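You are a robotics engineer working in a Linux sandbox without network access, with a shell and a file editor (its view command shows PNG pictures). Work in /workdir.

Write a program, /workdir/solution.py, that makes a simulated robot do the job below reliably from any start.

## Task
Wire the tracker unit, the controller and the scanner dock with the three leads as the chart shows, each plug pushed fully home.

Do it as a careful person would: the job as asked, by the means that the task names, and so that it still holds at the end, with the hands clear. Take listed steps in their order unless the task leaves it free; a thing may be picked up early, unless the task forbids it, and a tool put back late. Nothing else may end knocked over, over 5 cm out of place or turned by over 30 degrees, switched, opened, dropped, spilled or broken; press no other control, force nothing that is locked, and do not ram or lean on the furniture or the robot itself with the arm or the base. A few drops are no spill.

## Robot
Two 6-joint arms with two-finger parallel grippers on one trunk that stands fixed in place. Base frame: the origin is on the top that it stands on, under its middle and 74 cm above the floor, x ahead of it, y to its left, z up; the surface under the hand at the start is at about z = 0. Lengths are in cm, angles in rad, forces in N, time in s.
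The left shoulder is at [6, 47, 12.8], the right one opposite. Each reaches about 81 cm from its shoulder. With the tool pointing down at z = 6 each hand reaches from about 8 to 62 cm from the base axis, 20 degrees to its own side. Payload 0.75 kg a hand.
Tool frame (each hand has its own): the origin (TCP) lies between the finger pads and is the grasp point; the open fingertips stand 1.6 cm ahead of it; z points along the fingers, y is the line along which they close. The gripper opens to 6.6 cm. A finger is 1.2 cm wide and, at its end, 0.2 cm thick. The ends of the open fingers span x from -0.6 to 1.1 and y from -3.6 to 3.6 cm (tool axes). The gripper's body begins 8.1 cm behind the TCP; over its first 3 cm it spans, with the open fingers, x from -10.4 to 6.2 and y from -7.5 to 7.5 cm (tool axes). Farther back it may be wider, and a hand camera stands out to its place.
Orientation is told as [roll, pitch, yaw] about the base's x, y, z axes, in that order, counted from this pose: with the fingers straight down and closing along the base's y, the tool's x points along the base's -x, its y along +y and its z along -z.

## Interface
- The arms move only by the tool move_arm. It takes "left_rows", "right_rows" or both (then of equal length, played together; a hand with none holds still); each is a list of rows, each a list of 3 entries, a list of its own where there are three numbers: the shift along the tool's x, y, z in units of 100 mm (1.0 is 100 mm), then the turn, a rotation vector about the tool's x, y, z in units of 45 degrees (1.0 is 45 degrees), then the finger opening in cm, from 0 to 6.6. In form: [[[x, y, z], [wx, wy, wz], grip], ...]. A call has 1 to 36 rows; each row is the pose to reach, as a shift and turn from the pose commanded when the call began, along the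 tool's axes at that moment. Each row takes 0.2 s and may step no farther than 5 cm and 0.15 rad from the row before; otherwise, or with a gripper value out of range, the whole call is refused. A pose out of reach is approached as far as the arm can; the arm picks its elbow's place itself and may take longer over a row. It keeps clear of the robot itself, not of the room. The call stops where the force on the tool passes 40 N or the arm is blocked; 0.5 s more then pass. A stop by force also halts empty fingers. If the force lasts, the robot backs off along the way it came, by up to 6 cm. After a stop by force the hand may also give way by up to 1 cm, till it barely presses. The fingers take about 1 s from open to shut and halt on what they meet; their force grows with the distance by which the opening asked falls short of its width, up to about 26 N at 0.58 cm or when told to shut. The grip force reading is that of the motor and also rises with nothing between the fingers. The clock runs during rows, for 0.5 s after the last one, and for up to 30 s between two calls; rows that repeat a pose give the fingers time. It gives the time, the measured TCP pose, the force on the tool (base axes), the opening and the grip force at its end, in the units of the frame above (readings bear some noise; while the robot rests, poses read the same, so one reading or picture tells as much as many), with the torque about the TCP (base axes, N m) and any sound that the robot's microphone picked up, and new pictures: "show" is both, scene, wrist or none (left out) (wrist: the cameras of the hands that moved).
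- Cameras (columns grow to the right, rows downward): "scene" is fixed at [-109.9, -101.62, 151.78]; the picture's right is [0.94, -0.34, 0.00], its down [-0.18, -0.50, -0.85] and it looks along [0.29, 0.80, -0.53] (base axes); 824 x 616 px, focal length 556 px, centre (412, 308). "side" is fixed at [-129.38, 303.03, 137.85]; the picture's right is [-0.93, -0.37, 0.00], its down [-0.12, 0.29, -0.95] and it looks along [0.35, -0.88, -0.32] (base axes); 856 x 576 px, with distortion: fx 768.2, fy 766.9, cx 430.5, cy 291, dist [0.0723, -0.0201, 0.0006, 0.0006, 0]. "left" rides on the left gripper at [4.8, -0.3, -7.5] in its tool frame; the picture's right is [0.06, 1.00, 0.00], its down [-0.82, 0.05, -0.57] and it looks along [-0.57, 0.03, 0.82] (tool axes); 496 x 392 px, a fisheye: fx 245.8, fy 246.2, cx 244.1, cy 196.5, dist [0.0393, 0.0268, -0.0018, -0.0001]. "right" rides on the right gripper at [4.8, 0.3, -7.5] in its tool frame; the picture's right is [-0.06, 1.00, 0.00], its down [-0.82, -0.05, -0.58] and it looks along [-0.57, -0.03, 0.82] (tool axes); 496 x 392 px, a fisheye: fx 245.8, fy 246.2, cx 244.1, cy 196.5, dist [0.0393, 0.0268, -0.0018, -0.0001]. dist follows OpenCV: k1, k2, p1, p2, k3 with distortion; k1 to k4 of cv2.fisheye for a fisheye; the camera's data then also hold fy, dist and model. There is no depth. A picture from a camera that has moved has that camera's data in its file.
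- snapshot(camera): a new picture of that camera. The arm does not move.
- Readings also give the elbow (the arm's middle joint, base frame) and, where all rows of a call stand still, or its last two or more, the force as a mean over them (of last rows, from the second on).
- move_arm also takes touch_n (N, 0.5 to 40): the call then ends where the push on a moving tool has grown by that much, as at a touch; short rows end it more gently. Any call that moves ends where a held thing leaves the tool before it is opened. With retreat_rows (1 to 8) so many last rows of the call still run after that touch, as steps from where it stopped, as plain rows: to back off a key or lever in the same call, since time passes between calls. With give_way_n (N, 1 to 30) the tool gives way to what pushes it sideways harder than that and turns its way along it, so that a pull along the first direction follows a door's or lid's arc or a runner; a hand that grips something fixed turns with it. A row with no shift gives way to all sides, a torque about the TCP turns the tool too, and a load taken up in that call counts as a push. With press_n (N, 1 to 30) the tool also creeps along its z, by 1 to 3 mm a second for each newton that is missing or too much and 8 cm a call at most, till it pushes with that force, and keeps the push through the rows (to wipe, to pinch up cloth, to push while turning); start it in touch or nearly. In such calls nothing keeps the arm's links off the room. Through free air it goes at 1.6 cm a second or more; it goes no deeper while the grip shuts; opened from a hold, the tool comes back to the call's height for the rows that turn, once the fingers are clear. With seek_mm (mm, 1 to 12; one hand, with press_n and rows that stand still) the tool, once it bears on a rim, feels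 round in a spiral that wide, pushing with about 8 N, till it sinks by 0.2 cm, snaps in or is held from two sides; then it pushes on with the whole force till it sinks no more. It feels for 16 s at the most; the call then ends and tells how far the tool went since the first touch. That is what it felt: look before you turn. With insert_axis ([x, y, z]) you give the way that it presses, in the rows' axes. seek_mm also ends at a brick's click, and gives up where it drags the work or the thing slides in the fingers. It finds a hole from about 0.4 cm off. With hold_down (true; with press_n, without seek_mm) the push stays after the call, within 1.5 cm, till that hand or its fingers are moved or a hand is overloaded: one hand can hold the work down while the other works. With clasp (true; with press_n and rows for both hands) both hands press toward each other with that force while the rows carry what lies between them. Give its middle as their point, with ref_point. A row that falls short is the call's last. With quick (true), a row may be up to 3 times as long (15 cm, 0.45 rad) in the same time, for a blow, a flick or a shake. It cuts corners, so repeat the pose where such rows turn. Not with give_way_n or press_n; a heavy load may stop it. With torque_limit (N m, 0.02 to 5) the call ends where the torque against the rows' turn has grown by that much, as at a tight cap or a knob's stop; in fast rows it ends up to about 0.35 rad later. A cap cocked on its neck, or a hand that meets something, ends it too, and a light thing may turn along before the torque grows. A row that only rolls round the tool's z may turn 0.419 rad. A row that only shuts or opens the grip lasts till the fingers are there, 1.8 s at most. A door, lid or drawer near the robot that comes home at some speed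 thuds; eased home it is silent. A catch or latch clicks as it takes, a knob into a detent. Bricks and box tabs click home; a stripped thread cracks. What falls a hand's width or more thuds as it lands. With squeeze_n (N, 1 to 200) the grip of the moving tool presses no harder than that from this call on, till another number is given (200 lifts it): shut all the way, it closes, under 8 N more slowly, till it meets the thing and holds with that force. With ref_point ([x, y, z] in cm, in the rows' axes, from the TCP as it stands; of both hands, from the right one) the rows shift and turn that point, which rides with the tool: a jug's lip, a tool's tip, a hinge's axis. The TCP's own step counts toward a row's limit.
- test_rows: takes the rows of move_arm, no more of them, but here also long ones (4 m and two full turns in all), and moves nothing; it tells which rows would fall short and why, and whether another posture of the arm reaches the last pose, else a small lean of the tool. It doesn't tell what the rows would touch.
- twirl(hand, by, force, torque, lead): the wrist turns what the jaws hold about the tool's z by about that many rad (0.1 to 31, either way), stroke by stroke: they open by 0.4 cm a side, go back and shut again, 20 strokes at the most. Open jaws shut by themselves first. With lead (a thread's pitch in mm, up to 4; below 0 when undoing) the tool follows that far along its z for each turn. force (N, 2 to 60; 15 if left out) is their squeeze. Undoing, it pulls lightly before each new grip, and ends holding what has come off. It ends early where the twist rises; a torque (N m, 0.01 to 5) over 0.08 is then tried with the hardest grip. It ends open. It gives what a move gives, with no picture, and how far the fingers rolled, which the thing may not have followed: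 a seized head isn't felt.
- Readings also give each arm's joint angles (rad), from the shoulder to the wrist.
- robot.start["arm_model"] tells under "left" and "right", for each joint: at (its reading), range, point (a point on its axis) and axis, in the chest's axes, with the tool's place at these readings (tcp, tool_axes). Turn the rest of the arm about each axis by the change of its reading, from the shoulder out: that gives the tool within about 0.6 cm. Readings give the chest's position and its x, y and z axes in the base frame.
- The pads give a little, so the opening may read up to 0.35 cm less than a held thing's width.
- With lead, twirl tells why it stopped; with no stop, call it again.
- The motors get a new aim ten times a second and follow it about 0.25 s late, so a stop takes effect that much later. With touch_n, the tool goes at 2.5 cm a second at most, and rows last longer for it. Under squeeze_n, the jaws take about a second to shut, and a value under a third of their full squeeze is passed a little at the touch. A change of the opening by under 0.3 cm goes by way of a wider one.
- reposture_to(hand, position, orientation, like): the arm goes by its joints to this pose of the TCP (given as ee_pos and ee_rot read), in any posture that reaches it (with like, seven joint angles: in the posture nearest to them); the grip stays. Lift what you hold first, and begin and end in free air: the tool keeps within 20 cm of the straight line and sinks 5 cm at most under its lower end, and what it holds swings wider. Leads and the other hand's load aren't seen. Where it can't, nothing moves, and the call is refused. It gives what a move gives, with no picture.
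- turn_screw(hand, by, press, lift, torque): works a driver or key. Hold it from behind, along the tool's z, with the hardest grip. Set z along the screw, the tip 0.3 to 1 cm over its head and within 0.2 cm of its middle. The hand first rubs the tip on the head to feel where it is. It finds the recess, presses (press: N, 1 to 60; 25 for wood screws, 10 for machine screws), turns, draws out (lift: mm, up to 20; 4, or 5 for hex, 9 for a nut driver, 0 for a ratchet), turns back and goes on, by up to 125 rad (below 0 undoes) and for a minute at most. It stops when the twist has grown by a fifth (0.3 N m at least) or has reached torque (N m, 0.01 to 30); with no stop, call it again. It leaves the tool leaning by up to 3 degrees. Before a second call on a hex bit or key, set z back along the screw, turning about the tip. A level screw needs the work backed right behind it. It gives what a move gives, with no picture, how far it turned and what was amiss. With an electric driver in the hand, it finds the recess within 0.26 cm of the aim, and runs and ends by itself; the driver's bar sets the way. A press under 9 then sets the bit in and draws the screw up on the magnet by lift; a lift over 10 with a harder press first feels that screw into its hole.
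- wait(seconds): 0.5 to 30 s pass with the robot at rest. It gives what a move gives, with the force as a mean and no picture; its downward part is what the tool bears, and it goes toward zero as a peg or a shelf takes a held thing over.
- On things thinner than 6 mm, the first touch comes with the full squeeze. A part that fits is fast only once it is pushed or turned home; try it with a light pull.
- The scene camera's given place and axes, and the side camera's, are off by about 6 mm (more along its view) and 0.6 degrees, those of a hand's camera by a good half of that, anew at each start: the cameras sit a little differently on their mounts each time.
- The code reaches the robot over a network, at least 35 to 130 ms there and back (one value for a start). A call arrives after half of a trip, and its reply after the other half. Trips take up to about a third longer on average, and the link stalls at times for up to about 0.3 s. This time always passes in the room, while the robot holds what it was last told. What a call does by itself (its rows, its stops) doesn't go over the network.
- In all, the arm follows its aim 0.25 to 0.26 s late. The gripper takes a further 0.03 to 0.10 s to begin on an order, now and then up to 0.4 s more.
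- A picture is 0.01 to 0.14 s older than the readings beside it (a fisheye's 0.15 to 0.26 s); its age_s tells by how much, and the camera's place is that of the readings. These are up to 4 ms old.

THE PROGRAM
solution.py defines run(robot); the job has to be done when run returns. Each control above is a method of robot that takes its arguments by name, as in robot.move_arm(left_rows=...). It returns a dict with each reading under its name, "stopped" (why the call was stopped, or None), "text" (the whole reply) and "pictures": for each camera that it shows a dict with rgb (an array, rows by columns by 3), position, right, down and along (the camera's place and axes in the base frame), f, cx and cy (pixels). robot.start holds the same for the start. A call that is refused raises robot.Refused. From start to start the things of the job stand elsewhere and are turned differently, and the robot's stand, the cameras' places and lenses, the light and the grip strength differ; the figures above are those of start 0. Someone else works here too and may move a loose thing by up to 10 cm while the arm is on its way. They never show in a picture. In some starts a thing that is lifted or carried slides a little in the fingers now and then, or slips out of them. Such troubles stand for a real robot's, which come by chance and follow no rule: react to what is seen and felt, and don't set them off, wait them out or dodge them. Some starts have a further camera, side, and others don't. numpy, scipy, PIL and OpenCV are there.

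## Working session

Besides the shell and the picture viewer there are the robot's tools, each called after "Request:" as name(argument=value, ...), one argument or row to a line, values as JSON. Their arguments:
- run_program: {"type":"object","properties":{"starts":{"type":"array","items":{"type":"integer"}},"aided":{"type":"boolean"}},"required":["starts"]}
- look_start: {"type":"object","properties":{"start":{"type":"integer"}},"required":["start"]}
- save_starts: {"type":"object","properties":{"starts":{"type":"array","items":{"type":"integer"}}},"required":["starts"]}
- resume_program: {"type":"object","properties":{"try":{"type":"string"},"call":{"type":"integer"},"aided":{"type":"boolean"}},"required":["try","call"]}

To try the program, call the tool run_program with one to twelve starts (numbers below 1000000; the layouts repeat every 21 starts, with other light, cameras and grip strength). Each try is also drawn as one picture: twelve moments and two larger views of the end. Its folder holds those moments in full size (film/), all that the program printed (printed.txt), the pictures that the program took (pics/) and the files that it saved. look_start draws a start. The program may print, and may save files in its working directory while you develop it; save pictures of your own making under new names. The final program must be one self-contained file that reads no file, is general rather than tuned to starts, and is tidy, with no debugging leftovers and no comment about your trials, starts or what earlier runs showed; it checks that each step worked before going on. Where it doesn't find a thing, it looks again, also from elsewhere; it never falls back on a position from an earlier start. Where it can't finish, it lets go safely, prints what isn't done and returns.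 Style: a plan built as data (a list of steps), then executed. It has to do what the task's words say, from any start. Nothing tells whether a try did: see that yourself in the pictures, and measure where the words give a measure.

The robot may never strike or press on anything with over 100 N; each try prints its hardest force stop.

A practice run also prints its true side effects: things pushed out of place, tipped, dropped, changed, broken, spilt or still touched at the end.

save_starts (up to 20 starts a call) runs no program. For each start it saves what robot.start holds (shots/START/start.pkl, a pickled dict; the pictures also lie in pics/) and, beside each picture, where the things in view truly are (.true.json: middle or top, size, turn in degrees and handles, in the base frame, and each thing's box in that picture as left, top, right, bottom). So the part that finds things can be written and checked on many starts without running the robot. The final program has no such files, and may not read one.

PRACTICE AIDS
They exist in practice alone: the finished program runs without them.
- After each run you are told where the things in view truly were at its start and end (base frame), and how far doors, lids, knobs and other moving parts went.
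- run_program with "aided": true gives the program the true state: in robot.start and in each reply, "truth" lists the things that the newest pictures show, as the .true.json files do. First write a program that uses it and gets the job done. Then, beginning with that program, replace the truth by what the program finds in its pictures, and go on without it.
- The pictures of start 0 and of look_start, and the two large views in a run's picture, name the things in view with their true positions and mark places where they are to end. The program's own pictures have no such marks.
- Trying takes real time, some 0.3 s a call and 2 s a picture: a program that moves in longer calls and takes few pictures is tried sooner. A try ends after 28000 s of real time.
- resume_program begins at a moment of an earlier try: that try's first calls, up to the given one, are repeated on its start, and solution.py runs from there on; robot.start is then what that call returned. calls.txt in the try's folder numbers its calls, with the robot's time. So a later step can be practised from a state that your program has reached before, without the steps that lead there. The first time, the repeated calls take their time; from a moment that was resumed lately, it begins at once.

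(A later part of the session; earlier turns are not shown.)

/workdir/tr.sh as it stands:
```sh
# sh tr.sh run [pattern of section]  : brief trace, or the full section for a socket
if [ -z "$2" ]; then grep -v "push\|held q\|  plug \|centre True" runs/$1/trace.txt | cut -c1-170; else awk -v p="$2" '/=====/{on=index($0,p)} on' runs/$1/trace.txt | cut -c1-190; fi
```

```bash
cd /workdir; sed -n 1,330p src/d_job.py
```

```text
# --------------------------------------------------------------------------------------- job

PAD = np.array([0.3, 0.0, 1.13])  # the place between the pads that holds a plug's axis
HAND_SPREAD = np.array([0.3, 0.3, 0.3, 0.015, 0.015, 0.015])
IN_HAND = np.array([0.5, 0.15, 0.5, 0.03, 0.2, 0.05])
IN_SOCKET = np.array([0.6, 0.08, 0.08, 0.03, 0.05, 0.05])
AIM_OFFSETS = ((0, 0), (0, 0), (0, 0.15), (0, -0.15), (0.15, 0), (-0.15, 0), (0, 0.28), (0, -0.28))
FIRM_PUSH, GREATEST_PUSH = 16.0, 26.0
EMPTY_GAP = 0.12

# frame: the pose of the plug or piece of cable to be pinched. tool and held: the tool's pose in
# that frame, before and after the fingers have turned the thing square to them. spot: where to
# lay it down, or None if the grasp takes a plug to its socket.
Grasp = namedtuple("Grasp", "hand frame tool held opening spot", defaults=[None])


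def grasp_pose(pitch, along, turn=0.0):
    """The tool's pose, in a plug's axes, that pinches it at this place along its axis."""
    T = tool_pose((0, 0, 0), 0, pitch, turn)
    return shifted(T, (along, 0, 0) - place(T, PAD))


WORKING_PITCH = -0.3
WORKING_GRASP = grasp_pose(WORKING_PITCH, -1.7)


def lying(T):
    """A plug's pose without its roll and with only a little pitch."""
    return pose(T[:3, 3], euler(0, np.clip(-np.arcsin(T[2, 0]), -0.15, 0.15), heading(T)))


class Job:
    def __init__(self, robot):
        self.bench = Bench()
        self.hands = [Hand(robot, "left"), Hand(robot, "right")]
        self.hand = self.hands[1]  # the hand at work
        self.wiring = {}  # socket: colour
        self.seen = {}  # socket: where its plug was last seen
        self.clutter = {colour: np.zeros(TABLE.shape[:2]) for colour in LEADS}
        self.hold = None  # the pose of the held plug in the tool's axes
        self.tried = []  # the tool's pose in each grasp so far

    # ---- looking

    def use(self, hand):
        if hand is not self.hand:
            self.hand.travel(self.hand.rest)
        self.hand = hand

    def masked(self, view):
        """The pixels taken up by the fingers and by the plugs in the sockets."""
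        hidden = view.hidden
        for name, colour in self.bench.plugged.items():
            hidden = hidden | covered(view, self.bench.socket(name), LEADS[colour].body, LEADS[colour].boot)
        return hidden

    def look(self):
        view = self.hand.snap()
        if self.bench.locate(view, HAND_SPREAD, self.masked(view)):
            self.hand.learn(view)
        return view

    def survey(self):
        """Calibrates the hand cameras and finds the units."""
        groups = [[] for _ in self.hands]
        for x, z, pitch, places in ((21, 17, -0.58, (36, 20, 4)), (19, 15, -0.55, (28, 12, -2)),
                                    (22, 19, -0.5, (41, 24, 8))):
            for hand, views in zip(self.hands, groups):
                self.use(hand)
                for y in places:
                    hand.travel(tool_pose((x, y * hand.side, z), 0, pitch))
                    views.append(hand.snap())
                hand.travel(tool_pose((18, 20 * hand.side, 18), 0, 0.2))
                hand.mount = calibrate_mount(views + [hand.snap()])
                for view in views:
                    view.mount = hand.mount
                    view.mask_fingers()
            try:
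                self.bench.survey(groups)
            except Trouble as trouble:
                print("looking again:", trouble)
                continue
            for hand, views in zip(self.hands, groups):
                for view in views:
                    hand.learn(view)
            return
        raise Trouble("the units are not found")

    def read_chart(self):
        """Rules out the sockets that no line leaves, until two are left for each lead."""
        controller, lines = self.bench.units["controller"], {}
        self.use(min(self.hands, key=lambda hand: hand.radius(controller)))
        for yaw, x in product((0, 0.25, -0.25), (0, 5, -6)):
            self.hand.travel(controller @ tool_pose((x, 0, 19), 0, -0.58, yaw))
            lines.update(lines_on_chart(self.hand.snap(), controller))
            wiring = {name: colour for name, colour in COLOUR_FOR.items() if lines.get(name, True)}
            if sorted(wiring.values()) == sorted(2 * list(LEADS)):
                self.wiring = wiring
                return
        raise Trouble("the chart cannot be read")

    def note_leads(self, view, colour):
        """Notes where cables lie, and returns the loose plugs of a colour in the picture."""
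        hidden = self.masked(view)
        pixels, shown = from_above(view, hidden)
        for other in LEADS:
            self.clutter[other][shown] = sample(likeness(view.smooth, other), pixels[shown])
        return find_plugs(view, colour, hidden)

    def search(self, colours, attempt=0):
        """Looks over the whole table and gives each empty socket a loose plug of its lead."""
        sightings = {colour: [] for colour in colours}
        x, z, pitch, places = ((21, 19, 0.3, (42, 14)), (27, 16, 0.2, (52, 32, 8)),
                               (16, 22, 0.45, (28, 6)))[attempt]
        for hand in sorted(self.hands, key=lambda hand: hand is not self.hand):
            self.use(hand)
            for y in places:
                hand.travel(tool_pose((x, y * hand.side, z), 0, pitch))
                view = self.look()
                for colour in colours:
                    sightings[colour] += [(share - 0.02 * np.linalg.norm(T[:3, 3] - view.camera[:3, 3]), T)
                                          for T, share in self.note_leads(view, colour)]
        for colour in colours:
            self.assign(colour, [T for _, T in sorted(sightings[colour], key=lambda entry: -entry[0])])

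    def assign(self, colour, sightings):
        """Gives each empty socket of a lead the nearer of its plugs; the best sightings are first."""
        empty = [name for name in self.wiring
                 if self.wiring[name] == colour and name not in self.bench.plugged]
        plugs = []
        for T in sightings:
            if len(plugs) < len(empty) and all(distance(T, other) > 6 for other in plugs):
                plugs.append(T)
        for name in empty:
            self.seen.pop(name, None)
        costs = np.reshape([distance(self.bench.socket(name), T) ** 2 for name in empty for T in plugs],
                           (len(empty), len(plugs)))
        self.seen.update({empty[i]: plugs[j] for i, j in zip(*linear_sum_assignment(costs))})

    def hands_for(self, name):
        """The hands, the one nearer to the socket first."""
        return sorted(self.hands, key=lambda hand: hand.radius(self.bench.socket(name)))

    def nearest_plug(self, name, view, limit):
        plugs = [T for T, _ in self.note_leads(view, self.wiring[name])]
        distances = [distance(T, self.seen[name]) for T in plugs]
        return lying(plugs[np.argmin(distances)]) if plugs and min(distances) < limit else None

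    def look_down(self, target, yaw=0.0):
        """Looks at a place on the table from as nearly above it as the robot's body allows."""
        above = flat_pose(*target[:2, 3], yaw) @ tool_pose((3, 0, SAFE_HEIGHT), 0, 0.2)
        out = above[:2, 3] - self.hand.shoulder
        above[:2, 3] += out * max(0, 19 / np.linalg.norm(out) - 1)
        above[0, 3] = max(above[0, 3], np.sqrt(max(0, 13 ** 2 - above[1, 3] ** 2)))
        self.hand.travel(self.hand.raised(above, SAFE_HEIGHT))
        return self.look()

    def find(self, name):
        """Looks down on the loose plug for a socket, searching for it if it has gone."""
        for attempt in range(4):
            if name in self.seen:
                middle = self.seen[name] @ MIDDLE
                self.use(min(self.hands_for(name), key=lambda hand: max(hand.radius(middle), 51)))
                plug = self.nearest_plug(name, self.look_down(middle), 14)
                if plug is not None:
                    self.seen[name] = plug
                    return plug
            if attempt < 3:
                self.search([self.wiring[name]], attempt)
        raise Trouble("the plug is not found")

    def see_held(self, name):
        """Measures how the plug lies in the fingers; returns its tip's place in the socket's axes."""
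        hand, colour = self.hand, self.wiring[name]
        lead, view = LEADS[colour], hand.snap()
        guess = view.tool @ self.hold
        for slid in (0, -0.7, 0.7):
            plug, share = fit_plug(view, colour, guess @ pose((slid, 0, 0)), IN_HAND, pinched=True)
            if share > 0.7:
                break
        else:
            raise Trouble("the plug is not seen in the fingers")
        hold = inverse(view.tool) @ plug
        up = unit_vectors(np.cross(hold[:3, 0], (0, 1, 0)))
        self.hold = pose(hold[:3, 3], np.array([hold[:3, 0], np.cross(up, hold[:3, 0]), up]).T)
        if self.bench.locate(view, HAND_SPREAD, self.masked(view) | covered(view, plug, lead.body, lead.pin, lead.boot)):
            hand.learn(view)
        self.seen[name] = view.tool @ self.hold
        return place(inverse(self.bench.socket(name)) @ self.seen[name], (lead.length, 0, 0))

    # ---- planning

    def littered(self, points, colours=LEADS):
        """The share of these places on the table where a lead lies."""
        return np.mean(np.max([on_table(self.clutter[colour], points) for colour in colours], 0))

    def hindrance(self, plug, along, skew, opening):
        """How much lies beside a plug where the fingers would come down and close."""
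        half = opening / 2 + 0.5
        swept = place(flat_pose(along, 0, skew), list(product(np.linspace(-0.8, 0.8, 7),
                                                              np.linspace(-half, half, 25), [0])))
        own_width = np.where((-3.6 < swept[:, 0]) & (swept[:, 0] < 0.6), 1.3, 0.9)
        return self.littered(place(plug, swept[np.abs(swept[:, 1]) > own_width]))

    def fits(self, tool, opening, margin=0.6):
        """Whether the hand can come down to this pose and shut, clear of units and their plugs."""
        above = [shifted(tool, (0, 0, z)) for z in (0, 1.5, 3, 5, 8)]
        return min(self.bench.clearance(above, hand_points(opening)),
                   self.bench.clearance([tool], hand_points(1.0))) > margin

    def reaches(self, hand, *tools, margin=0.0):
        poses = [hand.tool]
        for tool in tools:
            poses += hand.way_over(poses[-1], tool, SAFE_HEIGHT if len(poses) == 1 else 8)
        return hand.reaches(poses[1:], margin)

    def free_spots(self, name, plug):
        """Places from which the working grasp can take a plug to this socket, the best first."""
        socket, inserter = self.bench.socket(name), self.hands_for(name)[0]
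        others = [colour for colour in LEADS if colour != self.wiring[name]]
        area, spots = box_points((-4, 1), (-2.5, 2.5), (0, 0)), []
        area = np.r_[area, area + 0.4, area - 0.4]
        for x, y, turn in product(np.arange(-20, -5, 2.0), np.arange(-18, 19, 2.0), (0, 0.5, -0.5, 1, -1)):
            spot = socket @ flat_pose(x, y, turn, PLUG_RADIUS - SOCKET_HEIGHT)
            taking, way = spot @ WORKING_GRASP, distance(spot, plug)
            if 22 < inserter.radius(taking) < 54 and distance(taking, np.eye(4)) > 15 and way > 2.5:
                cost = 0.3 * way + 0.2 * np.hypot(x + 10, y) + 2 * abs(turn)
                cost += 2 * abs(wrapped(heading(spot) - heading(plug)))
                spots.append((cost + 60 * self.littered(place(spot, area), others), spot))
        return [spot for _, spot in sorted(spots, key=lambda entry: entry[0])]

    def choose_spot(self, spots, hand, start, held):
        """The best of the spots to which a hand can carry a plug from the tool's pose start."""
        usable = (spot for spot in spots[:200]
                  if self.fits(spot @ WORKING_GRASP, 4, 1.5) and self.fits(spot @ held, 3.5, 1.0))
        return next((spot for spot in islice(usable, 0, 16, 3)
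                     if self.reaches(hand, start, spot @ held, margin=1.0)), None)

    def grasp_options(self, hand, sites, direct):
        """Ways to pinch at one of the sites (frame, place along it, cost), the best first.
        Direct ones leave the hand turned as a socket needs it."""
        pitches = (WORKING_PITCH,) if direct else (-0.55, -0.3, -0.1, 0.1, 0.3, 0.5)
        options = []
        for (frame, along, site_cost), skew, width in product(sites, (0, 0.4, -0.4, 0.75, -0.75), (4.0, 2.9)):
            opening = min((width + 1.2 * abs(np.sin(skew))) / np.cos(skew), WIDE_OPEN)
            hindrance = self.hindrance(frame, along, skew, opening)
            if direct and (hindrance > 0.03 or abs(skew) > 0.5):
                continue
            for pitch, flip in product(pitches, (0,) if direct else (0, np.pi)):
                tool = grasp_pose(pitch, along, flip + skew)
                room, turn = hand.room(frame @ tool, opening), abs(lean_of(frame @ tool)[2])
                repeats = sum(np.exp(-apart(frame @ tool, earlier) / 5) for earlier in self.tried)
                cost = (site_cost + (4 - width) / 2 + 2 * abs(pitch - WORKING_PITCH) + 3 * abs(skew)
                        + turn + 100 * hindrance + 3 * max(0, 1.5 - room) + 2 * repeats)
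                if room > -1 and not (direct and repeats > 1.5):
                    options.append((cost, Grasp(hand, frame, tool, grasp_pose(pitch, along, flip), opening)))
        return (grasp for _, grasp in sorted(options, key=lambda option: option[0])
                if self.fits(grasp.frame @ grasp.tool, grasp.opening))

    def within_reach(self, options, margin):
        """Those of the best options that the arm reaches with this margin."""
        for grasp in islice(options, 50):
            hand, start = grasp.hand, grasp.frame @ grasp.tool
            self.use(hand)
            if abs(hand.grip - grasp.opening) > 0.4 and hand.room(start, WIDE_OPEN) < 3.5:
                hand.set_grip(grasp.opening)  # the reach is reckoned with the fingers as they stand
            if self.reaches(hand, start, margin=margin):
                yield grasp

    def choose_grasp(self, name, margin):
        """The best way to take a plug: straight to its socket, or else to a better place."""
        plug, socket, spots = self.seen[name], self.bench.socket(name), None
        hands = sorted(self.hands, key=lambda hand: hand is not self.hand)
        working = {-1.7: 0, -2.1: 0.4, -1.35: 0.4}
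        other = {-0.7: 0.5, -2.7: 0.5, 0.8: 1.5, max(0.8, LEADS[self.wiring[name]].length - 0.6): 1.5, -3.7: 1.5}
        for direct, hand in product((True, False), hands):
            if hand.radius(plug) > 59 or direct and hand.radius(socket) > 57:
                continue
            sites = [(plug, *site) for site in (working if direct else {**working, **other}).items()]
            for grasp in self.within_reach(self.grasp_options(hand, sites, direct), margin):
                if direct and self.reaches(hand, plug @ grasp.tool, socket @ grasp.held):
                    return grasp
                if not direct:
                    spots = spots or self.free_spots(name, plug)
                    spot = self.choose_spot(spots, hand, plug @ grasp.tool, grasp.held)
                    if spot is not None:
                        return grasp._replace(spot=spot)
        return None

    def choose_tow(self, name):
        """The best way to pinch a plug's cable and draw the plug into the open."""
        hand, plug, colour = self.hand, self.seen[name], self.wiring[name]
        target = plug @ pose((-11, 0, 0))
        self.note_leads(self.look_down(target, np.arctan2(*(target[:2, 3] - hand.shoulder)[::-1])), colour)
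        cable = follow_cable(self.clutter[colour], plug)
        sites = [(frame, 0, 0.2 * k) for k, frame in enumerate(cable)
                 if k > 1 and self.littered(place(frame, [(-1, 0, 0), (0, 0, 0), (1, 0, 0)]), [colour]) > 0.5]
        spots = [spot[:3, 3] for spot in self.free_spots(name, plug) if distance(spot, plug) > 7]
        for grasp in self.within_reach(self.grasp_options(hand, sites, False), 1.2):
            slack = 4 + np.argmin([distance(grasp.frame, frame) for frame in cable])
            ends = [pose(spot + slack * unit_vectors((spot - plug[:3, 3]) * (1, 1, 0)), grasp.frame[:3, :3])
                    for spot in spots]
            end = self.choose_spot(ends, hand, grasp.frame @ grasp.tool, grasp.held)
            if end is not None:
                return grasp._replace(spot=end)
        return None

    # ---- moving plugs

    def approach(self, name, grasp):
        """Brings the open fingers down round the plug. False if it turns out to lie elsewhere."""
        hand, plug = grasp.hand, grasp.frame
        self.tried.append(plug @ grasp.tool)
        hand.travel(shifted(plug @ grasp.tool, (0, 0, 7)), grasp.opening)
        for height, limit in ((3, 6.0), (0.1, 4.0)):
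            found = self.nearest_plug(name, self.look(), 14)
            if found is None:
                return False
            self.seen[name] = found
            goal = found @ grasp.tool
            if (apart(found, plug) > limit or not self.fits(goal, grasp.opening, 0.3)
                    or not hand.reaches([goal], 0.2)):
                return False
            plug = found
            hand.settle(shifted(goal, (0, 0, height)), speed=1.5)
        return self.centre(name, grasp.tool, ON_TABLE)

    def centre(self, name, tool, spread):
        """Corrects the open fingers' place round the plug by sight, and keeps them off the table.
        Tells whether they stand right."""
```

```bash
cd /workdir; sed -n 330,630p src/d_job.py; cat src/dbg.py src/exp10.py
```

```text
        Tells whether they stand right."""
        hand, rise = self.hand, 0.0
        for rounds_left in range(4, -1, -1):
            view = self.look()
            plug, share = fit_plug(view, self.wiring[name], self.seen[name], spread)
            if share < 0.5:
                return False
            self.seen[name] = lying(plug)
            miss = (self.seen[name] @ tool - view.tool)[:3, 3]
            if hand.rests_on_something:
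                rise = max(rise, -miss[2]) + 0.12
            elif np.linalg.norm(miss + (0, 0, rise)) < (0.17 if rounds_left > 1 else 0.4):
                return rise < 0.5
            if rounds_left:
                hand.settle(shifted(self.seen[name] @ tool, (0, 0, rise)), speed=1.0)
        return False

    def tow(self, name, grasp):
        """Pinches a plug's cable, with the fingertips on the table, and draws the plug along."""
        hand, frame, plug, colour = grasp.hand, grasp.frame, self.seen[name], self.wiring[name]
        self.tried.append(frame @ grasp.tool)
        hand.travel(shifted(frame @ grasp.tool, (0, 0, 4)), grasp.opening)
        self.note_leads(self.look(), colour)
        offsets = np.linspace(-1.5, 1.5, 31)
        amounts = [self.littered(place(frame, box_points((-1, 1), (y - 0.2, y + 0.2), (0, 0))), [colour])
                   for y in offsets]
        goal = frame @ pose((0, offsets[np.argmax(amounts)], 0)) @ grasp.tool
        for height in np.arange(0.8, -1.5, -0.2):
            hand.move(shifted(goal, (0, 0, height)), speed=1.0)
            if hand.rests_on_something:
                break
        hand.move(shifted(goal, (0, 0, height + 0.3)))
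        self.pinch(grasp.held)
        self.lay_down(name, grasp.spot)
        self.seen[name] = shifted(plug, 7 * unit_vectors(grasp.spot[:3, 3] - plug[:3, 3]))

    def pinch(self, held):
        self.hand.set_grip(0)
        if self.hand.gap < EMPTY_GAP:
            raise Trouble("the fingers closed on nothing")
        self.hold = inverse(held)

    def carry(self, name, goal, height):
        """Takes the held plug to a pose of the tool, past the units and the plugs in them."""
        hand, lead = self.hand, LEADS[self.wiring[name]]
        points = np.r_[hand_points(hand.gap), place(self.hold, np.r_[lead.pin, lead.body][::3])]
        start = hand.tool
        margin = min(1.0, self.bench.clearance([start, goal], points) - 0.2)
        room = min(1.5, hand.room(start, hand.gap), hand.room(goal, hand.gap)) - 0.5
        for level, back in product((height, 9, 11, SAFE_HEIGHT), (0, 4, 8)):
            via = shifted(start, (-back, 0, 0))
            poses = line(start, via, 2.5) + hand.way_over(via, goal, level)
            if (self.bench.clearance(poses, points) > margin
                    and all(hand.room(T, hand.gap) > room for T in poses) and hand.reaches(poses)):
                hand.move(*poses)
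                return
        raise Trouble("there is no free way for the plug")

    def lay_down(self, name, spot):
        hand = self.hand
        goal = spot @ inverse(self.hold)
        self.carry(name, shifted(goal, (0, 0, 2)), 4)
        self.look()
        hand.move(shifted(goal, (0, 0, 0.25)), speed=0.7)
        self.release(3.5)
        self.seen[name] = spot
        self.lift()

    def release(self, opening):
        self.hold = None
        self.hand.set_grip(opening)

    def aim(self, name, depth, offset=(0, 0)):
        """The tool's pose that puts the held plug's tip this deep into the socket."""
        length = LEADS[self.wiring[name]].length
        return self.bench.socket(name) @ pose((depth - length, *offset)) @ inverse(self.hold)

    def push(self, name, stance, depth, force, offset):
        """Pushes along the socket's axis with the tool turned as in the stance; the fingers swivel
        on the plug only to stay off the unit. Returns the tip's place."""
        hand = self.hand
        pinched = place(self.hold, place(inverse(self.hold), PAD) * [1, 0, 0])
        point = place(self.aim(name, depth, offset), pinched)
        for swivel in np.arange(0, 0.3, 0.03):
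            goal = pose(point, stance[:3, :3] @ euler(0, -swivel, 0)) @ pose(-pinched)
            if self.bench.clearance([goal], hand_points(hand.gap)) > 0.45:
                break
        hand.bear(goal, force * self.bench.socket(name)[:3, 0], point)
        return self.see_held(name)

    def well_held(self):
        pad = place(inverse(self.hold), PAD)
        slant = np.arccos(np.clip(self.hold[:3, 0] @ WORKING_GRASP[0, :3], -1, 1))
        return -2.7 < pad[0] < -1.1 and abs(pad[2]) < 0.7 and slant < 0.3

    def enter(self, name):
        """Aims the tip at the hole and pushes lightly until it is in. Returns the tip's place."""
        hand = self.hand
        self.see_held(name)
        hand.poise(self.aim(name, -1.2))
        self.see_held(name)
        for offset in np.array(AIM_OFFSETS) + (0, LEADS[self.wiring[name]].rise):
            if not self.well_held():
                raise Trouble("the plug has shifted in the fingers")
            for _ in range(4):
                hand.poise(self.aim(name, -0.6, offset))
                if np.linalg.norm(self.see_held(name)[1:] - offset) < 0.13:
                    break
            stance = self.aim(name, 0)
            for force in (1.5, 4.5, 8):
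                tip = self.push(name, stance, 0.3, force, offset)
                if tip[0] > 0.22:
                    return tip
                if tip[0] < 0.1 and np.linalg.norm(tip[1:]) > 0.3:
                    break
            self.push(name, stance, -0.7, 0, offset)
        raise Trouble("the plug does not find the hole")

    def drive_home(self, name, tip):
        """Pushes harder and harder until the plug has snapped in and goes no further, then lets
        go of it. Tells whether it got that far."""
        hand, length = self.hand, LEADS[self.wiring[name]].length
        stance, offset = self.aim(name, 0), np.clip(tip[1:], -0.15, 0.15)
        force, home = 4.0, False
        while force <= GREATEST_PUSH and not home:
            before, tip = tip, self.push(name, stance, min(tip[0] + 0.3, length), force, offset)
            advance = tip[0] - before[0]
            home = force >= FIRM_PUSH and advance < 0.06 and tip[0] > length - 0.3
            force = max(force + (3 if advance < 0.15 else 0.3), FIRM_PUSH * ("snap" in hand.heard))
            if not self.well_held():
                break
        if self.push(name, stance, tip[0], 0, offset)[0] < 0.5 * length:
            raise Trouble("the plug does not go in")
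        self.release(3.2)
        return home

    def depth_short(self, name):
        """How far the plug stands out from its home in the socket; None if it is not there."""
        colour, socket, view = self.wiring[name], self.bench.socket(name), self.look()
        for out in np.arange(0, LEADS[colour].length, 0.8):
            plug, share = fit_plug(view, colour, socket @ pose((-out, 0, 0)), IN_SOCKET)
            seat = (inverse(socket) @ plug)[:3, 3]
            if share > 0.6 and np.hypot(*seat[1:]) < 0.8:
                self.seen[name] = plug
                return -seat[0]
        return None

    def seat(self, name):
        """With the open hand at a socket: grasps the plug that sticks in it and pushes it home."""
        self.bench.plugged.pop(name, None)
        self.hand.settle(lying(self.seen[name]) @ WORKING_GRASP, speed=1.0)
        if not self.centre(name, WORKING_GRASP, IN_SOCKET):
            raise Trouble("the plug has left the socket")
        self.pinch(WORKING_GRASP)
        return self.drive_home(name, self.see_held(name))

    def confirm(self, name, pushed_home):
        """Sees that the plug is home, pushing it again if it is not, and lifts the hand."""
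        for allowed in (0.125, 0.17, 0.22, 0.3):
            short = self.depth_short(name)
            if short is None:
                break
            if pushed_home and short < allowed:
                self.bench.plugged[name] = self.wiring[name]
                self.lift()
                return
            pushed_home = self.seat(name)
        raise Trouble("the plug is not home")

    def lift(self):
        tool = self.hand.tool
        if tool[2, 3] < SAFE_HEIGHT - 1:
            near = self.bench.clearance([tool], hand_points(self.hand.gap)) < 1.5
            self.hand.move(shifted(tool, (-0.8 * near, 0, 3)),
                           self.hand.raised(shifted(tool, (-1.2 * near, 0, 3)), SAFE_HEIGHT), speed=1.5)

    def look_at_socket(self, name):
        self.use(self.hands_for(name)[0])
        self.hand.travel(shifted(self.bench.socket(name) @ WORKING_GRASP, (-2, 0, 6)), 4.0)
        self.bench.plugged.pop(name, None)

    # ---- steps

    def connect(self, name):
        if name in self.seen and apart(self.seen[name], self.bench.socket(name)) < 3.5:
            self.look_at_socket(name)
            if self.depth_short(name) is not None:
                self.confirm(name, False)
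                return
        for _ in range(8):
            self.find(name)
            grasp = self.choose_grasp(name, 0.8)
            tow = None if grasp else self.choose_tow(name)
            if tow:
                self.tow(name, tow)
                continue
            grasp = grasp or self.choose_grasp(name, 0.2)
            if grasp is None:
                raise Trouble("no hand can take the plug where it lies")
            if not self.approach(name, grasp):
                continue
            self.pinch(grasp.held)
            self.hand.move(shifted(self.hand.tool, (0, 0, 1.2)), speed=0.4)
            if grasp.spot is not None:
                self.lay_down(name, grasp.spot)
                continue
            self.see_held(name)
            self.carry(name, self.aim(name, -1.8), 8)
            self.confirm(name, self.drive_home(name, self.enter(name)))
            return
        raise Trouble("the plug could not be taken")

    def check(self, name):
        if name in self.bench.plugged:
            self.look_at_socket(name)
            self.confirm(name, True)

    def let_go(self, name):
        """Lays down what the hand holds and lifts the hand clear."""
        hand = self.hand
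        try:
            if self.hold is not None:
                self.seen[name] = hand.tool @ self.hold
            if self.hold is not None and hand.gap > EMPTY_GAP:
                near = self.bench.clearance([hand.tool], hand_points(2)) < 6
                hand.move(shifted(hand.tool, (-3 * near, 0, 0)), speed=0.7)
                plug = hand.tool @ self.hold
                spot = self.choose_spot(self.free_spots(name, plug), hand, hand.tool, inverse(self.hold))
                self.lay_down(name, flat_pose(*plug[:2, 3], heading(plug), PLUG_RADIUS) if spot is None else spot)
        except Trouble as trouble:
            print("while laying the plug down:", trouble)
        try:
            self.release(max(hand.grip, 3.5))
            self.lift()
        except Trouble as trouble:
            print("while lifting the hand:", trouble)

    def withdraw(self):
        for hand in self.hands:
            hand.travel(hand.rest)


# -------------------------------------------------------------------------------------- plan

Step = namedtuple("Step", "action socket")
TRIES = 5


def make_plan(job):
    """The steps. A plug that lies where another lead will hang goes before that lead. Otherwise
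    the longest lead is last, and the plugs nearest to the trunk are first."""
    sockets = {name: job.bench.socket(name) for name in job.wiring}
    plugs = {name: job.seen.get(name, sockets[name]) @ MIDDLE for name in job.wiring}

    def cost(name):
        total = 0.002 * min(distance(plugs[name], np.eye(4)), 25)
        for other in job.wiring:
            x, y, _ = place(inverse(sockets[name]), plugs[other][:3, 3])
            if job.wiring[other] == job.wiring[name]:
                total += 0.002 * distance(sockets[name], sockets[other])
            elif other in waiting:
                total += np.clip(1 + x / 25, 0, 1) * np.clip(1.5 - abs(y) / 5, 0, 1)
        return total

    waiting, order = list(job.wiring), []
    while waiting:
        order.append(min(waiting, key=cost))
        waiting.remove(order[-1])
    return [Step(action, name) for action in ("connect", "check") for name in order]


def execute(job, plan):
    """Runs the steps. One that fails is tried again after the other connections."""
    queue, failures = deque(plan), Counter()
    while queue:
        action, name = queue.popleft()
        try:
            getattr(job, action)(name)
        except Trouble as trouble:
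            print(f"{action} {name}: {trouble}")
            job.let_go(name)
            failures[name] += 1
            if failures[name] < TRIES:
                connections = [step for step in queue if step.action == "connect"]
                checks = [step for step in plan if step.action == "check"]
                queue = deque(connections + [Step("connect", name)] + checks)


def run(robot):
    job = Job(robot)
    try:
        job.survey()
        job.read_chart()
        job.search(LEADS)
        execute(job, make_plan(job))
        job.withdraw()
    except (Trouble, robot.Refused) as trouble:
        print("stopped:", trouble)
    missing = [name for name in job.wiring if name not in job.bench.plugged]
    print("not connected: " + ", ".join(missing) if missing else "all three leads are connected")


import pickle, time, functools, traceback
np.set_printoptions(precision=2, suppress=True, linewidth=200)
def show(T): return np.r_[T[:3,3],np.degrees(Rotation.from_matrix(T[:3,:3]).as_euler('xyz'))]
def showt(T): return np.r_[T[:3,3],np.degrees(lean_of(T))]
def deg(t): return np.r_[t[:3],np.degrees(t[3:])]
TR=open('trace.txt','w'); LOG=[]; VIEWS={}; JOB=[]
def ncall(): return len(LOG)
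def tr(*a): print('%4d'%ncall(),*a,file=TR,flush=True)
class Logged:
    def __init__(s, robot): s.r=robot; s.start=robot.start; s.Refused=robot.Refused; s.last=robot.start
    def __getattr__(s, n):
        f=getattr(s.r,n)
        def g(**k):
            try: r=f(**k)
            except s.r.Refused as e:
                LOG.append((n,k,str(e))); tr('REFUSED',n,e); raise
            LOG.append((n,k,{a:b for a,b in r.items() if a!='pictures'}))
            if n=='move_arm':
                s.last=r
                if r.get('heard'): tr('   SOUND',r['heard'])
                if r['stopped']: tr('   STOPPED',r['stopped'])
                for l in r['text'].split('\n'):
                    if 'out of reach' in l: tr('   ',l[:60],'...',l[-90:])
            return r
        return g
def wrap(cls,name,post=None,pre=None):
    f=getattr(cls,name)
    def g(self,*a,**k):
        if pre: pre(self,*a,**k)
        r=f(self,*a,**k)
        if post: post(self,r,*a,**k)
        return r
    setattr(cls,name,g)
PENDING=[]
def pack(n,v):
    d={k:x for k,x in v.__dict__.items() if k not in('rgb','smooth','hidden')}
    d['jpg']=cv2.imencode('.jpg',v.rgb,[1,97])[1]; VIEWS[n]=d
def keep(h,v):
    v.hand=h.name; PENDING.append((ncall(),v))
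    while len(PENDING)>(9 if ncall()<24 else 2): pack(*PENDING.pop(0))
wrap(Hand,'snap',keep)
NLOC=[0]
wrap(Bench,'locate',lambda s,r,*a: NLOC.__setitem__(0,r))
QS=[0]; _fp=fit_plug
def fit_plug(*a,**k):
    r=_fp(*a,**k); QS[0]=r[1]; return r
def force(j): 
    l=j.hand.robot.last; return np.array(l.get(j.hand.name+'_mean force',l[j.hand.name+'_ft_force']))
wrap(Job,'survey',lambda j,r: tr('units',[show(T)[[0,1,5]] for T in j.bench.units.values()],[show(h.mount)[:3] for h in j.hands]))
wrap(Job,'read_chart',lambda j,r: tr('wiring',j.wiring))
wrap(Job,'search',lambda j,r,*a: tr('search',a[1:],{n:show(T)[[0,1,5]] for n,T in j.seen.items() if n not in j.bench.plugged}))
wrap(Job,'connect',pre=lambda j,n,*a,**k: tr('===== connect',n,a,k,'t=%.0f'%j.hand.robot.last['time_s']))
wrap(Job,'check',pre=lambda j,n: tr('===== check',n))
wrap(Job,'let_go',pre=lambda j,n: tr('===== let_go',n,traceback.format_exc().split('\n')[-2]))
wrap(Job,'nearest_plug',lambda j,r,*a: tr('  plug',None if r is None else show(r),'loc',NLOC[0],'tool',showt(j.hand.tool)))
def trg(j,g,n,*a):
    if g is None: tr(' grasp none',a)
    else: tr(' grasp' if a else ' TOW',a,g.hand.name,showt(g.frame@g.tool),'along %.1f open %.1f room %.1f'%(place(g.tool,PAD)[0],g.opening,g.hand.room(g.frame@g.tool,g.opening)),None if g.spot is None else show(g.spot)[[0,1,5]])
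wrap(Job,'choose_grasp',trg); wrap(Job,'choose_tow',trg)
wrap(Job,'centre',lambda j,r,n,tool,*a: tr('  centre',r,show(j.seen[n]),'q %.2f'%QS[0],'off',deg(twist_between(j.hand.tool,j.seen[n]@tool)),'F',force(j)))
wrap(Job,'pinch',lambda j,r,*a: tr('  pinch',j.hand.gap,showt(j.hand.tool),force(j)))
wrap(Job,'see_held',lambda j,t,n: tr('  held q %.2f loc %d pad'%(QS[0],NLOC[0]),place(inverse(j.hold),PAD),'rot',show(WORKING_GRASP@j.hold)[4:],'tip',t,show(inverse(j.bench.socket(n))@j.seen[n])[4:],'F',force(j),j.hand.gap))
wrap(Job,'push',pre=lambda j,n,st,*a: tr(' push',np.round(a[:2],2),np.array(a[2:])))
wrap(Job,'depth_short',lambda j,r,n: tr('  short',r if r is None else round(r,2),'q %.2f loc %d'%(QS[0],NLOC[0]),show(inverse(j.bench.socket(n))@j.seen[n])))
wrap(Job,'lay_down',lambda j,r,*a: tr('  laid',showt(j.hand.tool),force(j)))
wrap(Job,'__init__',lambda j,r,*a: JOB.append(j))
_run=run
def run(robot):
    robot=Logged(robot)
    try: _run(robot)
    finally:
        while PENDING: pack(*PENDING.pop(0))
        pickle.dump((LOG,VIEWS,JOB[0].bench.units),open('log.pkl','wb'))

_cg=Job.choose_grasp
TOWED=set()
def cg(j,name,margin):
    if j.wiring[name]=='yellow' and name not in TOWED:
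        TOWED.add(name); return None
    return _cg(j,name,margin)
Job.choose_grasp=cg
def make_plan(job): return [Step('connect',n) for n in ('SYNC','TRIGGER')]
```

```bash
cd /workdir; for s in 17 12 2 20; do echo "######## $s"; sh tr.sh 022_start$s; cat runs/022_start$s/printed.txt; done; ls runs/022_start20 runs/022_start20/film
```

```text
######## 17
  18 units [array([27.92, 26.26,  0.63]), array([28.25, -4.92,  0.57]), array([ 28.57, -36.17,   0.58])] [array([ 4.52, -0.37, -7.28]), array([ 5.11,  0.31, -8.3 ])]
  20 wiring {'SYNC': 'yellow', 'DATA': 'blue', 'CAMERA': 'blue', 'SENSOR': 'green', 'POWER': 'green', 'TRIGGER': 'yellow'}
  29 search () {'DATA': array([ 24.1 ,  22.41, -11.17]), 'CAMERA': array([19.31, -1.02, -8.95]), 'SENSOR': array([18.27, -9.02, -5.25]), 'POWER': array([ 15.88, -31.83,  
  29 ===== connect SYNC () {} t=55
  36  TOW () left [ -0.32  32.51   1.97   0.   -17.19  38.19] along 0.0 open 4.0 room 2.1 [14.03 10.86 38.19]
  47   pinch 0.31 [ -1.12  33.12   1.86   0.02 -16.5   38.39] [-0.24  0.02 -0.52]
  53   laid [ 14.15  10.69  13.63   0.41 -17.49  38.2 ] [ 0.01 -0.23 -2.58]
  57  grasp (0.8,) left [ 16.07  23.46   1.49   0.   -14.7  103.19] along -1.7 open 4.0 room 6.9 None
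  68   pinch 1.44 [ 16.02  23.66   1.95   0.15 -16.24 105.16] [-0.19  0.64  1.22]
  94    SOUND snap
 103   short 0.04 q 1.00 loc 63 [-0.04  0.02  0.01 -1.58  0.48 -1.13]
 104 ===== connect TRIGGER () {} t=179
 112  TOW () right [  2.05 -32.63   1.97   0.   -17.19 -56.51] along 0.0 open 4.0 room 2.1 [ 16.05  -6.17 -56.51]
 123   pinch 0.31 [  1.84 -32.61   1.92   0.17 -16.67 -56.44] [ 0.02  0.27 -1.15]
 129   laid [ 15.97  -6.14  13.73  -0.94 -17.32 -55.68] [ 0.1  -0.42 -2.62]
 137  grasp (0.8,) right [ 17.12 -23.38   1.52   0.43 -16.22 -91.45] along -1.7 open 4.9 room 7.6 None
 148   pinch 1.45 [ 16.95 -23.59   1.96  -0.2  -17.93 -91.88] [1.19 1.9  2.76]
 180    SOUND snap
 187   short 0.09 q 0.98 loc 64 [-0.09  0.01  0.09  0.47  1.1   0.06]
not connected: DATA, CAMERA, SENSOR, POWER
######## 12
  18 units [array([28.23, 36.29,  0.08]), array([28.29,  5.04,  0.17]), array([ 28.38, -26.19,   0.15])] [array([ 4.53, -0.23, -6.92]), array([ 4.72,  0.38, -7.13])]
  21 wiring {'SYNC': 'yellow', 'DATA': 'blue', 'CAMERA': 'blue', 'SENSOR': 'green', 'POWER': 'green', 'TRIGGER': 'yellow'}
  30 search () {'DATA': array([ 23.51,  30.57, -28.87]), 'CAMERA': array([ 12.01,   9.21, -30.01]), 'SENSOR': array([19.84,  1.67, -7.09]), 'POWER': array([ 17.12, -21.13
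  30 ===== connect SYNC () {} t=63
  38  TOW () left [  1.74  32.45   1.97  -0.   -17.19  47.25] along 0.0 open 4.0 room 1.7 [19.27  9.06 47.25]
  49 ===== let_go SYNC <run_path>.Trouble: the fingers closed on nothing
  51 ===== connect TRIGGER () {} t=103
  59  TOW () right [  1.43 -33.07   1.97   0.   -17.19 -47.13] along 0.0 open 4.0 room 1.4 [ 17.62 -11.02 -47.13]
  70   pinch 0.3 [  1.04 -33.53   1.8    0.7  -17.13 -47.7 ] [-1.35  1.98  0.58]
  76   laid [ 17.6  -11.27  13.78  -0.67 -17.28 -47.19] [-0.41 -0.32 -2.47]
  80  grasp (0.8,) right [  18.35  -23.93    1.55    0.    -15.22 -105.31] along -1.7 open 4.0 room 7.5 None
  91   pinch 1.43 [  18.3   -24.18    2.12   -0.08  -16.9  -105.25] [ 1.58  3.97 -0.5 ]
 123    SOUND snap
 130   short 0.07 q 1.00 loc 69 [-0.07 -0.01  0.06  0.6   1.06  0.31]
 131 ===== connect SYNC () {} t=242
 140  grasp (0.8,) left [ 15.36  35.91   1.38  -2.08  30.55 -48.95] along -1.7 open 6.6 room 1.7 [16.25 24.03  0.08]
 149   pinch 1.45 [ 15.35  35.85   1.7   -0.22  29.2  -46.91] [0.62 0.18 1.01]
 156   laid [14.13 24.16 13.95 -0.04 27.94  0.4 ] [-0.05  0.5  -2.77]
 160  grasp (0.8,) left [ 13.56  24.53   1.91   0.   -14.8  -26.87] along -1.7 open 4.0 room 3.9 None
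 171   pinch 1.43 [ 13.79  24.61   1.53   0.4  -16.79 -27.46] [ 0.52 -0.14  1.65]
 203    SOUND snap
 210   short 0.09 q 1.00 loc 63 [-0.09 -0.01  0.07 -0.78  0.33  0.24]
connect SYNC: the fingers closed on nothing
not connected: DATA, CAMERA, SENSOR, POWER
######## 2
  18 units [array([28.94, 25.65, -0.98]), array([28.42, -5.57, -0.94]), array([ 27.91, -36.79,  -0.94])] [array([ 4.7 , -0.33, -7.51]), array([ 4.7 ,  0.14, -7.83])]
  26 wiring {'SYNC': 'yellow', 'DATA': 'blue', 'CAMERA': 'blue', 'SENSOR': 'green', 'POWER': 'green', 'TRIGGER': 'yellow'}
  35 search () {'DATA': array([14.49, 21.96, 14.72]), 'CAMERA': array([19.53,  0.41, 15.  ]), 'SENSOR': array([ 15.01, -11.95,  18.15]), 'POWER': array([ 23.03, -32.06,  
  35 ===== connect SYNC () {} t=62
  42  TOW () left [  6.17  29.62   1.97  -0.   -17.19  31.44] along 0.0 open 4.0 room 1.5 [22.78  9.66 31.44]
  52   pinch 0.31 [  6.39  29.04   2.09   0.07 -16.92  31.67] [-0.1   1.01 -1.02]
  58   laid [ 22.84   9.76  13.74   0.82 -17.13  31.24] [ 0.38  0.06 -2.89]
  60  grasp none (0.8,)
  69  TOW () left [ 22.44   9.59   1.97   0.   -17.19  42.22] along 0.0 open 4.0 room 10.0 [ 5.04 25.51 42.22]
  81   pinch 0.27 [ 22.56   9.43   1.76  -0.26 -16.23  42.54] [-0.89 -0.03 12.97]
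  87   laid [  4.73  26.16  14.12   0.83 -17.48  41.69] [ 0.55  0.04 -2.32]
  92  grasp (0.8,) left [ 16.82  28.1    1.71   0.   -17.1   -2.58] along -1.7 open 4.0 room 1.6 None
 104   pinch 1.45 [ 17.07  28.29   1.59   0.08 -19.48  -3.82] [-1.09 -0.77  1.67]
 140    SOUND snap
 145   short 0.18 q 1.00 loc 64 [-0.18  0.02  0.06 -0.85  0.76 -0.45]
 158   pinch 1.43 [ 27.15  29.41   6.41  -0.4  -16.72  -1.23] [ 2.77 -3.02 -0.31]
 173   short 0.06 q 1.00 loc 63 [-0.06  0.02  0.03 -1.05 -0.18 -0.44]
 174 ===== connect TRIGGER () {} t=262
 184  TOW () right [  1.85 -33.63   1.92   0.   -31.51 -63.11] along 0.0 open 4.0 room 1.9 [ 19.88  -8.41 -63.11]
 194   pinch 0.25 [  0.76 -34.16   1.94   0.08 -30.62 -63.03] [-2.01 -0.75  3.21]
 200   laid [ 19.4   -8.16  13.78  -0.62 -32.04 -62.85] [ 0.18  0.29 -2.29]
 204  grasp (0.8,) right [ 22.16 -26.49   2.12   0.99 -16.16 -49.69] along -1.7 open 6.6 room 7.6 [ 21.98 -32.44 -58.24]
 223   pinch 1.43 [ 22.4  -28.57   2.01   4.04 -12.72 -50.29] [0.09 1.09 1.17]
 230   laid [ 20.77 -31.04  14.04   0.06 -17.3  -58.96] [-0.19  0.31 -2.48]
 234  grasp (0.8,) right [ 22.03 -29.7    1.93   1.59 -13.53 -58.78] along -1.7 open 4.9 room 5.0 None
 250   pinch 1.41 [ 22.01 -31.23   1.89  -0.2  -17.49 -60.37] [0.28 1.03 0.71]
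 286    SOUND snap
 293   short 0.03 q 1.00 loc 60 [-0.03 -0.    0.03  0.27  0.93  0.2 ]
not connected: DATA, CAMERA, SENSOR, POWER
######## 20
  18 units [array([28.38, 35.9 ,  0.13]), array([28.46,  4.68,  0.18]), array([ 28.57, -26.55,   0.24])] [array([ 4.59, -0.34, -6.8 ]), array([ 4.65,  0.27, -7.25])]
  21 wiring {'SYNC': 'yellow', 'DATA': 'blue', 'CAMERA': 'blue', 'SENSOR': 'green', 'POWER': 'green', 'TRIGGER': 'yellow'}
  30 search () {'DATA': array([ 20.54,  30.19, -28.72]), 'CAMERA': array([  9.15,   9.07, -27.93]), 'SENSOR': array([13.89,  2.61, -9.79]), 'POWER': array([  9.58, -19.97
  30 ===== connect SYNC () {} t=62
  38  TOW () left [20.82 51.94  1.65 -0.   28.65 -1.49] along 0.0 open 4.0 room 2.0 [11.95 20.14 -1.49]
  48   pinch 0.25 [20.99 51.89  1.71 -0.41 28.53 -1.91] [ 0.45 -0.52 -1.01]
  50    STOPPED stopped in row 28 (left hand): the force on the tool passed its limit at 47 N (the readings are from after the stop); the commanded pose is now the measur
  50 ===== let_go SYNC <run_path>.Trouble: stopped in row 28 (left hand): the force on the tool passed its limit at 47 N (the readings are from after the stop); the comma
  58   laid [11.27 23.61 13.9  -0.37 28.69  0.24] [-0.14 -0.38 -2.81]
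  59 ===== connect TRIGGER () {} t=108
  66  TOW () right [ 13.58 -21.6    1.97   0.   -17.19 -13.1 ] along 0.0 open 4.0 room 8.0 [ 24.66 -35.96 -13.1 ]
  78   pinch 0.33 [ 13.59 -21.58   1.65   0.24 -16.93 -13.28] [-0.06  1.67 -0.76]
  84   laid [ 24.13 -36.53  14.16   0.48 -17.46 -14.12] [-0.54  0.15 -2.66]
  88  grasp (0.8,) right [ 26.18 -32.79   1.92  -2.   -29.63  27.75] along -2.7 open 6.6 room 4.1 [ 22.58 -30.33   0.24]
 104   pinch 2.2 [ 25.65 -32.81   1.85  -2.33 -29.45  28.88] [-3.74 -0.98  4.31]
 111   laid [ 19.51 -30.19  13.89   0.68 -31.8    0.06] [ 0.61 -0.15 -2.74]
 115  grasp (0.8,) right [ 21.54 -29.26   2.     0.   -15.08  28.25] along -1.7 open 4.0 room 4.4 None
 128   pinch 1.45 [ 21.64 -29.45   1.71  -0.28 -18.    27.65] [-0.33 -0.24  2.77]
 156    SOUND snap
 165   short 0.09 q 1.00 loc 59 [-0.09 -0.01  0.08 -0.05  0.65  0.21]
 166 ===== connect SYNC () {} t=265
 171  grasp (0.8,) left [ 13.46  20.52   1.88   0.   -18.16 -36.28] along -1.7 open 4.0 room 7.7 None
 188   pinch 1.45 [ 13.63  20.63   1.57   0.06 -18.5  -37.18] [ 0.55 -0.62  3.04]
 220    SOUND snap
 229   short 0.02 q 0.99 loc 64 [-0.02  0.    0.02 -0.89  0.31 -0.02]
connect SYNC: stopped in row 28 (left hand): the force on the tool passed its limit at 47 N (the readings are from after the stop); the commanded pose is now the measured one
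not connected: DATA, CAMERA, SENSOR, POWER
runs/022_start20:
calls.txt
film
film.png
log.pkl
pics
printed.txt
solution.py
trace.txt

runs/022_start20/film:
00_0s.png
01_20s.png
02_50s.png
03_73s.png
04_96s.png
05_114s.png
06_143s.png
07_171s.png
08_212s.png
09_257s.png
10_320s.png
11_370s.png
```

View /workdir/runs/022_start20/film.png

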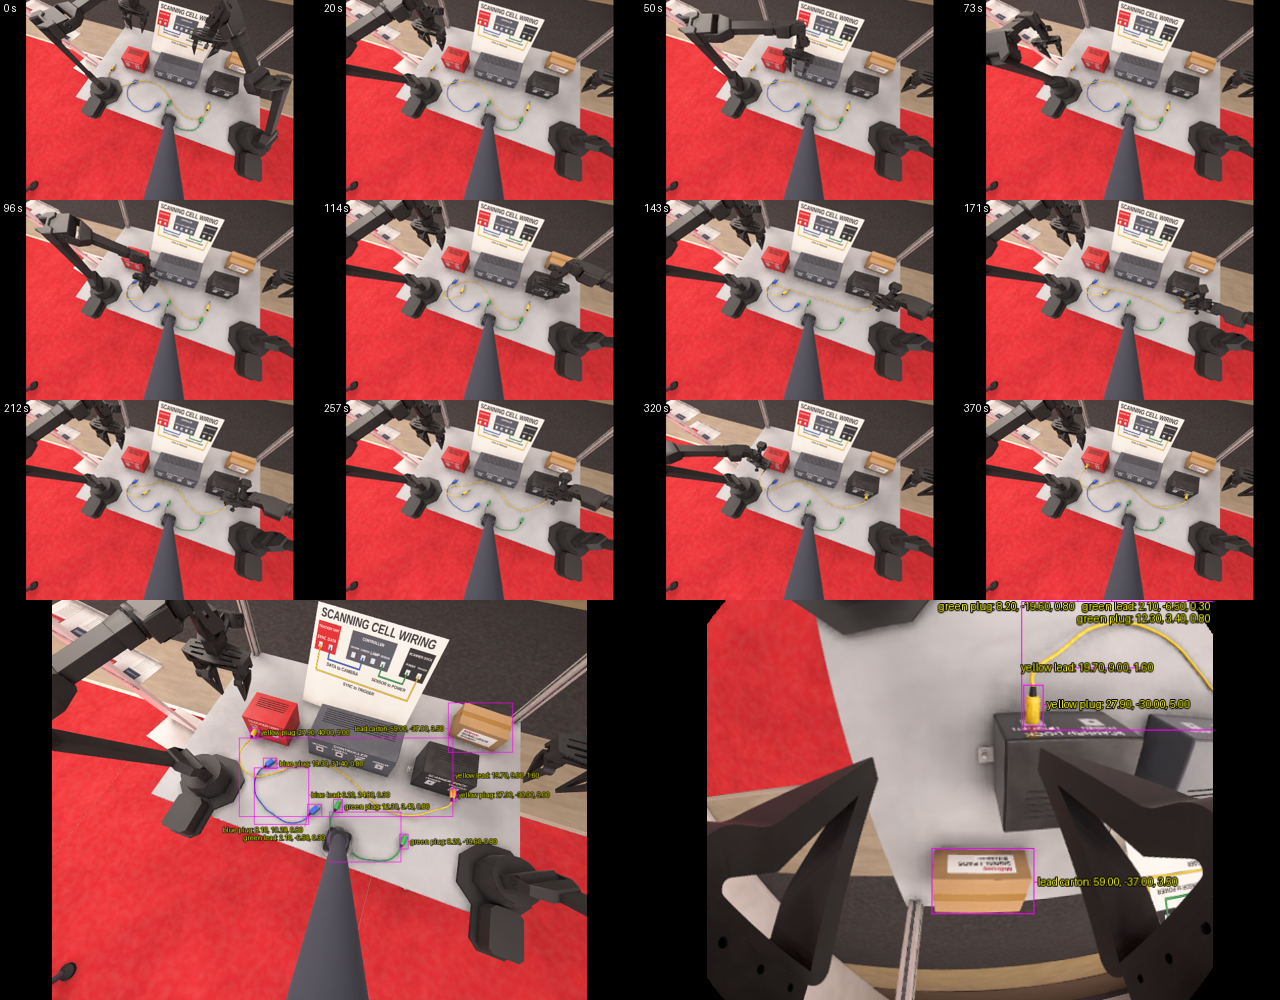

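```bash
cd /workdir; cat sheet.py; python3 sheet.py 022_start20 30 60; sed -n 46,60p runs/022_start20/calls.txt | cut -c1-250
```

```text
# python3 sheet.py run from to [step] [cols] [scale]: wrist pictures of a run, turned upright
import sys
from lib import *
run,a,b=sys.argv[1],int(sys.argv[2]),int(sys.argv[3])
step=int(sys.argv[4]) if len(sys.argv)>4 else 1; cols=int(sys.argv[5]) if len(sys.argv)>5 else 4; sc=float(sys.argv[6]) if len(sys.argv)>6 else 0.8
L,V,_=load(run); ks=[k for k in sorted(V) if a<=k<=b][::step][:24]; ims=[]
for k in ks:
    d=dict.__getitem__(V,k); im=cv2.imdecode(d['jpg'],1)[::-1,::-1,::-1].copy(); im=cv2.resize(im,None,fx=sc,fy=sc,interpolation=cv2.INTER_AREA if sc<1 else cv2.INTER_CUBIC)
    cv2.putText(im,'%d %s'%(k,d['hand'][0]),(4,16),0,0.55,(0,255,255),2); ims.append(im)
while len(ims)%cols: ims.append(ims[0]*0)
cv2.imwrite('/tmp/a.png',np.vstack([np.hstack(ims[i:i+cols]) for i in range(0,len(ims),cols)]))
46 86.5 s move_arm
47 87.8 s move_arm
48 89.6 s move_arm
49 89.7 s test_rows
50 95.9 s move_arm
51 98.0 s move_arm
52 98.1 s test_rows
53 98.2 s test_rows
54 100.2 s move_arm
55 100.3 s snapshot
56 101.9 s move_arm
57 103.5 s move_arm
58 106.5 s move_arm
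59 107.8 s move_arm
60 111.0 s move_arm
```

```bash
cd /workdir; python3 -c "
import cv2,numpy as np
ims=[cv2.imread('runs/022_start20/film/'+f) for f in ('03_73s.png','04_96s.png','10_320s.png','11_370s.png')]
print(ims[0].shape)
c=[cv2.resize(i[80:420,100:540],None,fx=1.6,fy=1.6,interpolation=cv2.INTER_CUBIC) for i in ims]
cv2.imwrite('/tmp/b.png',np.vstack([np.hstack(c[:2]),np.hstack(c[2:])]))"
```

```text
(400, 640, 3)
```

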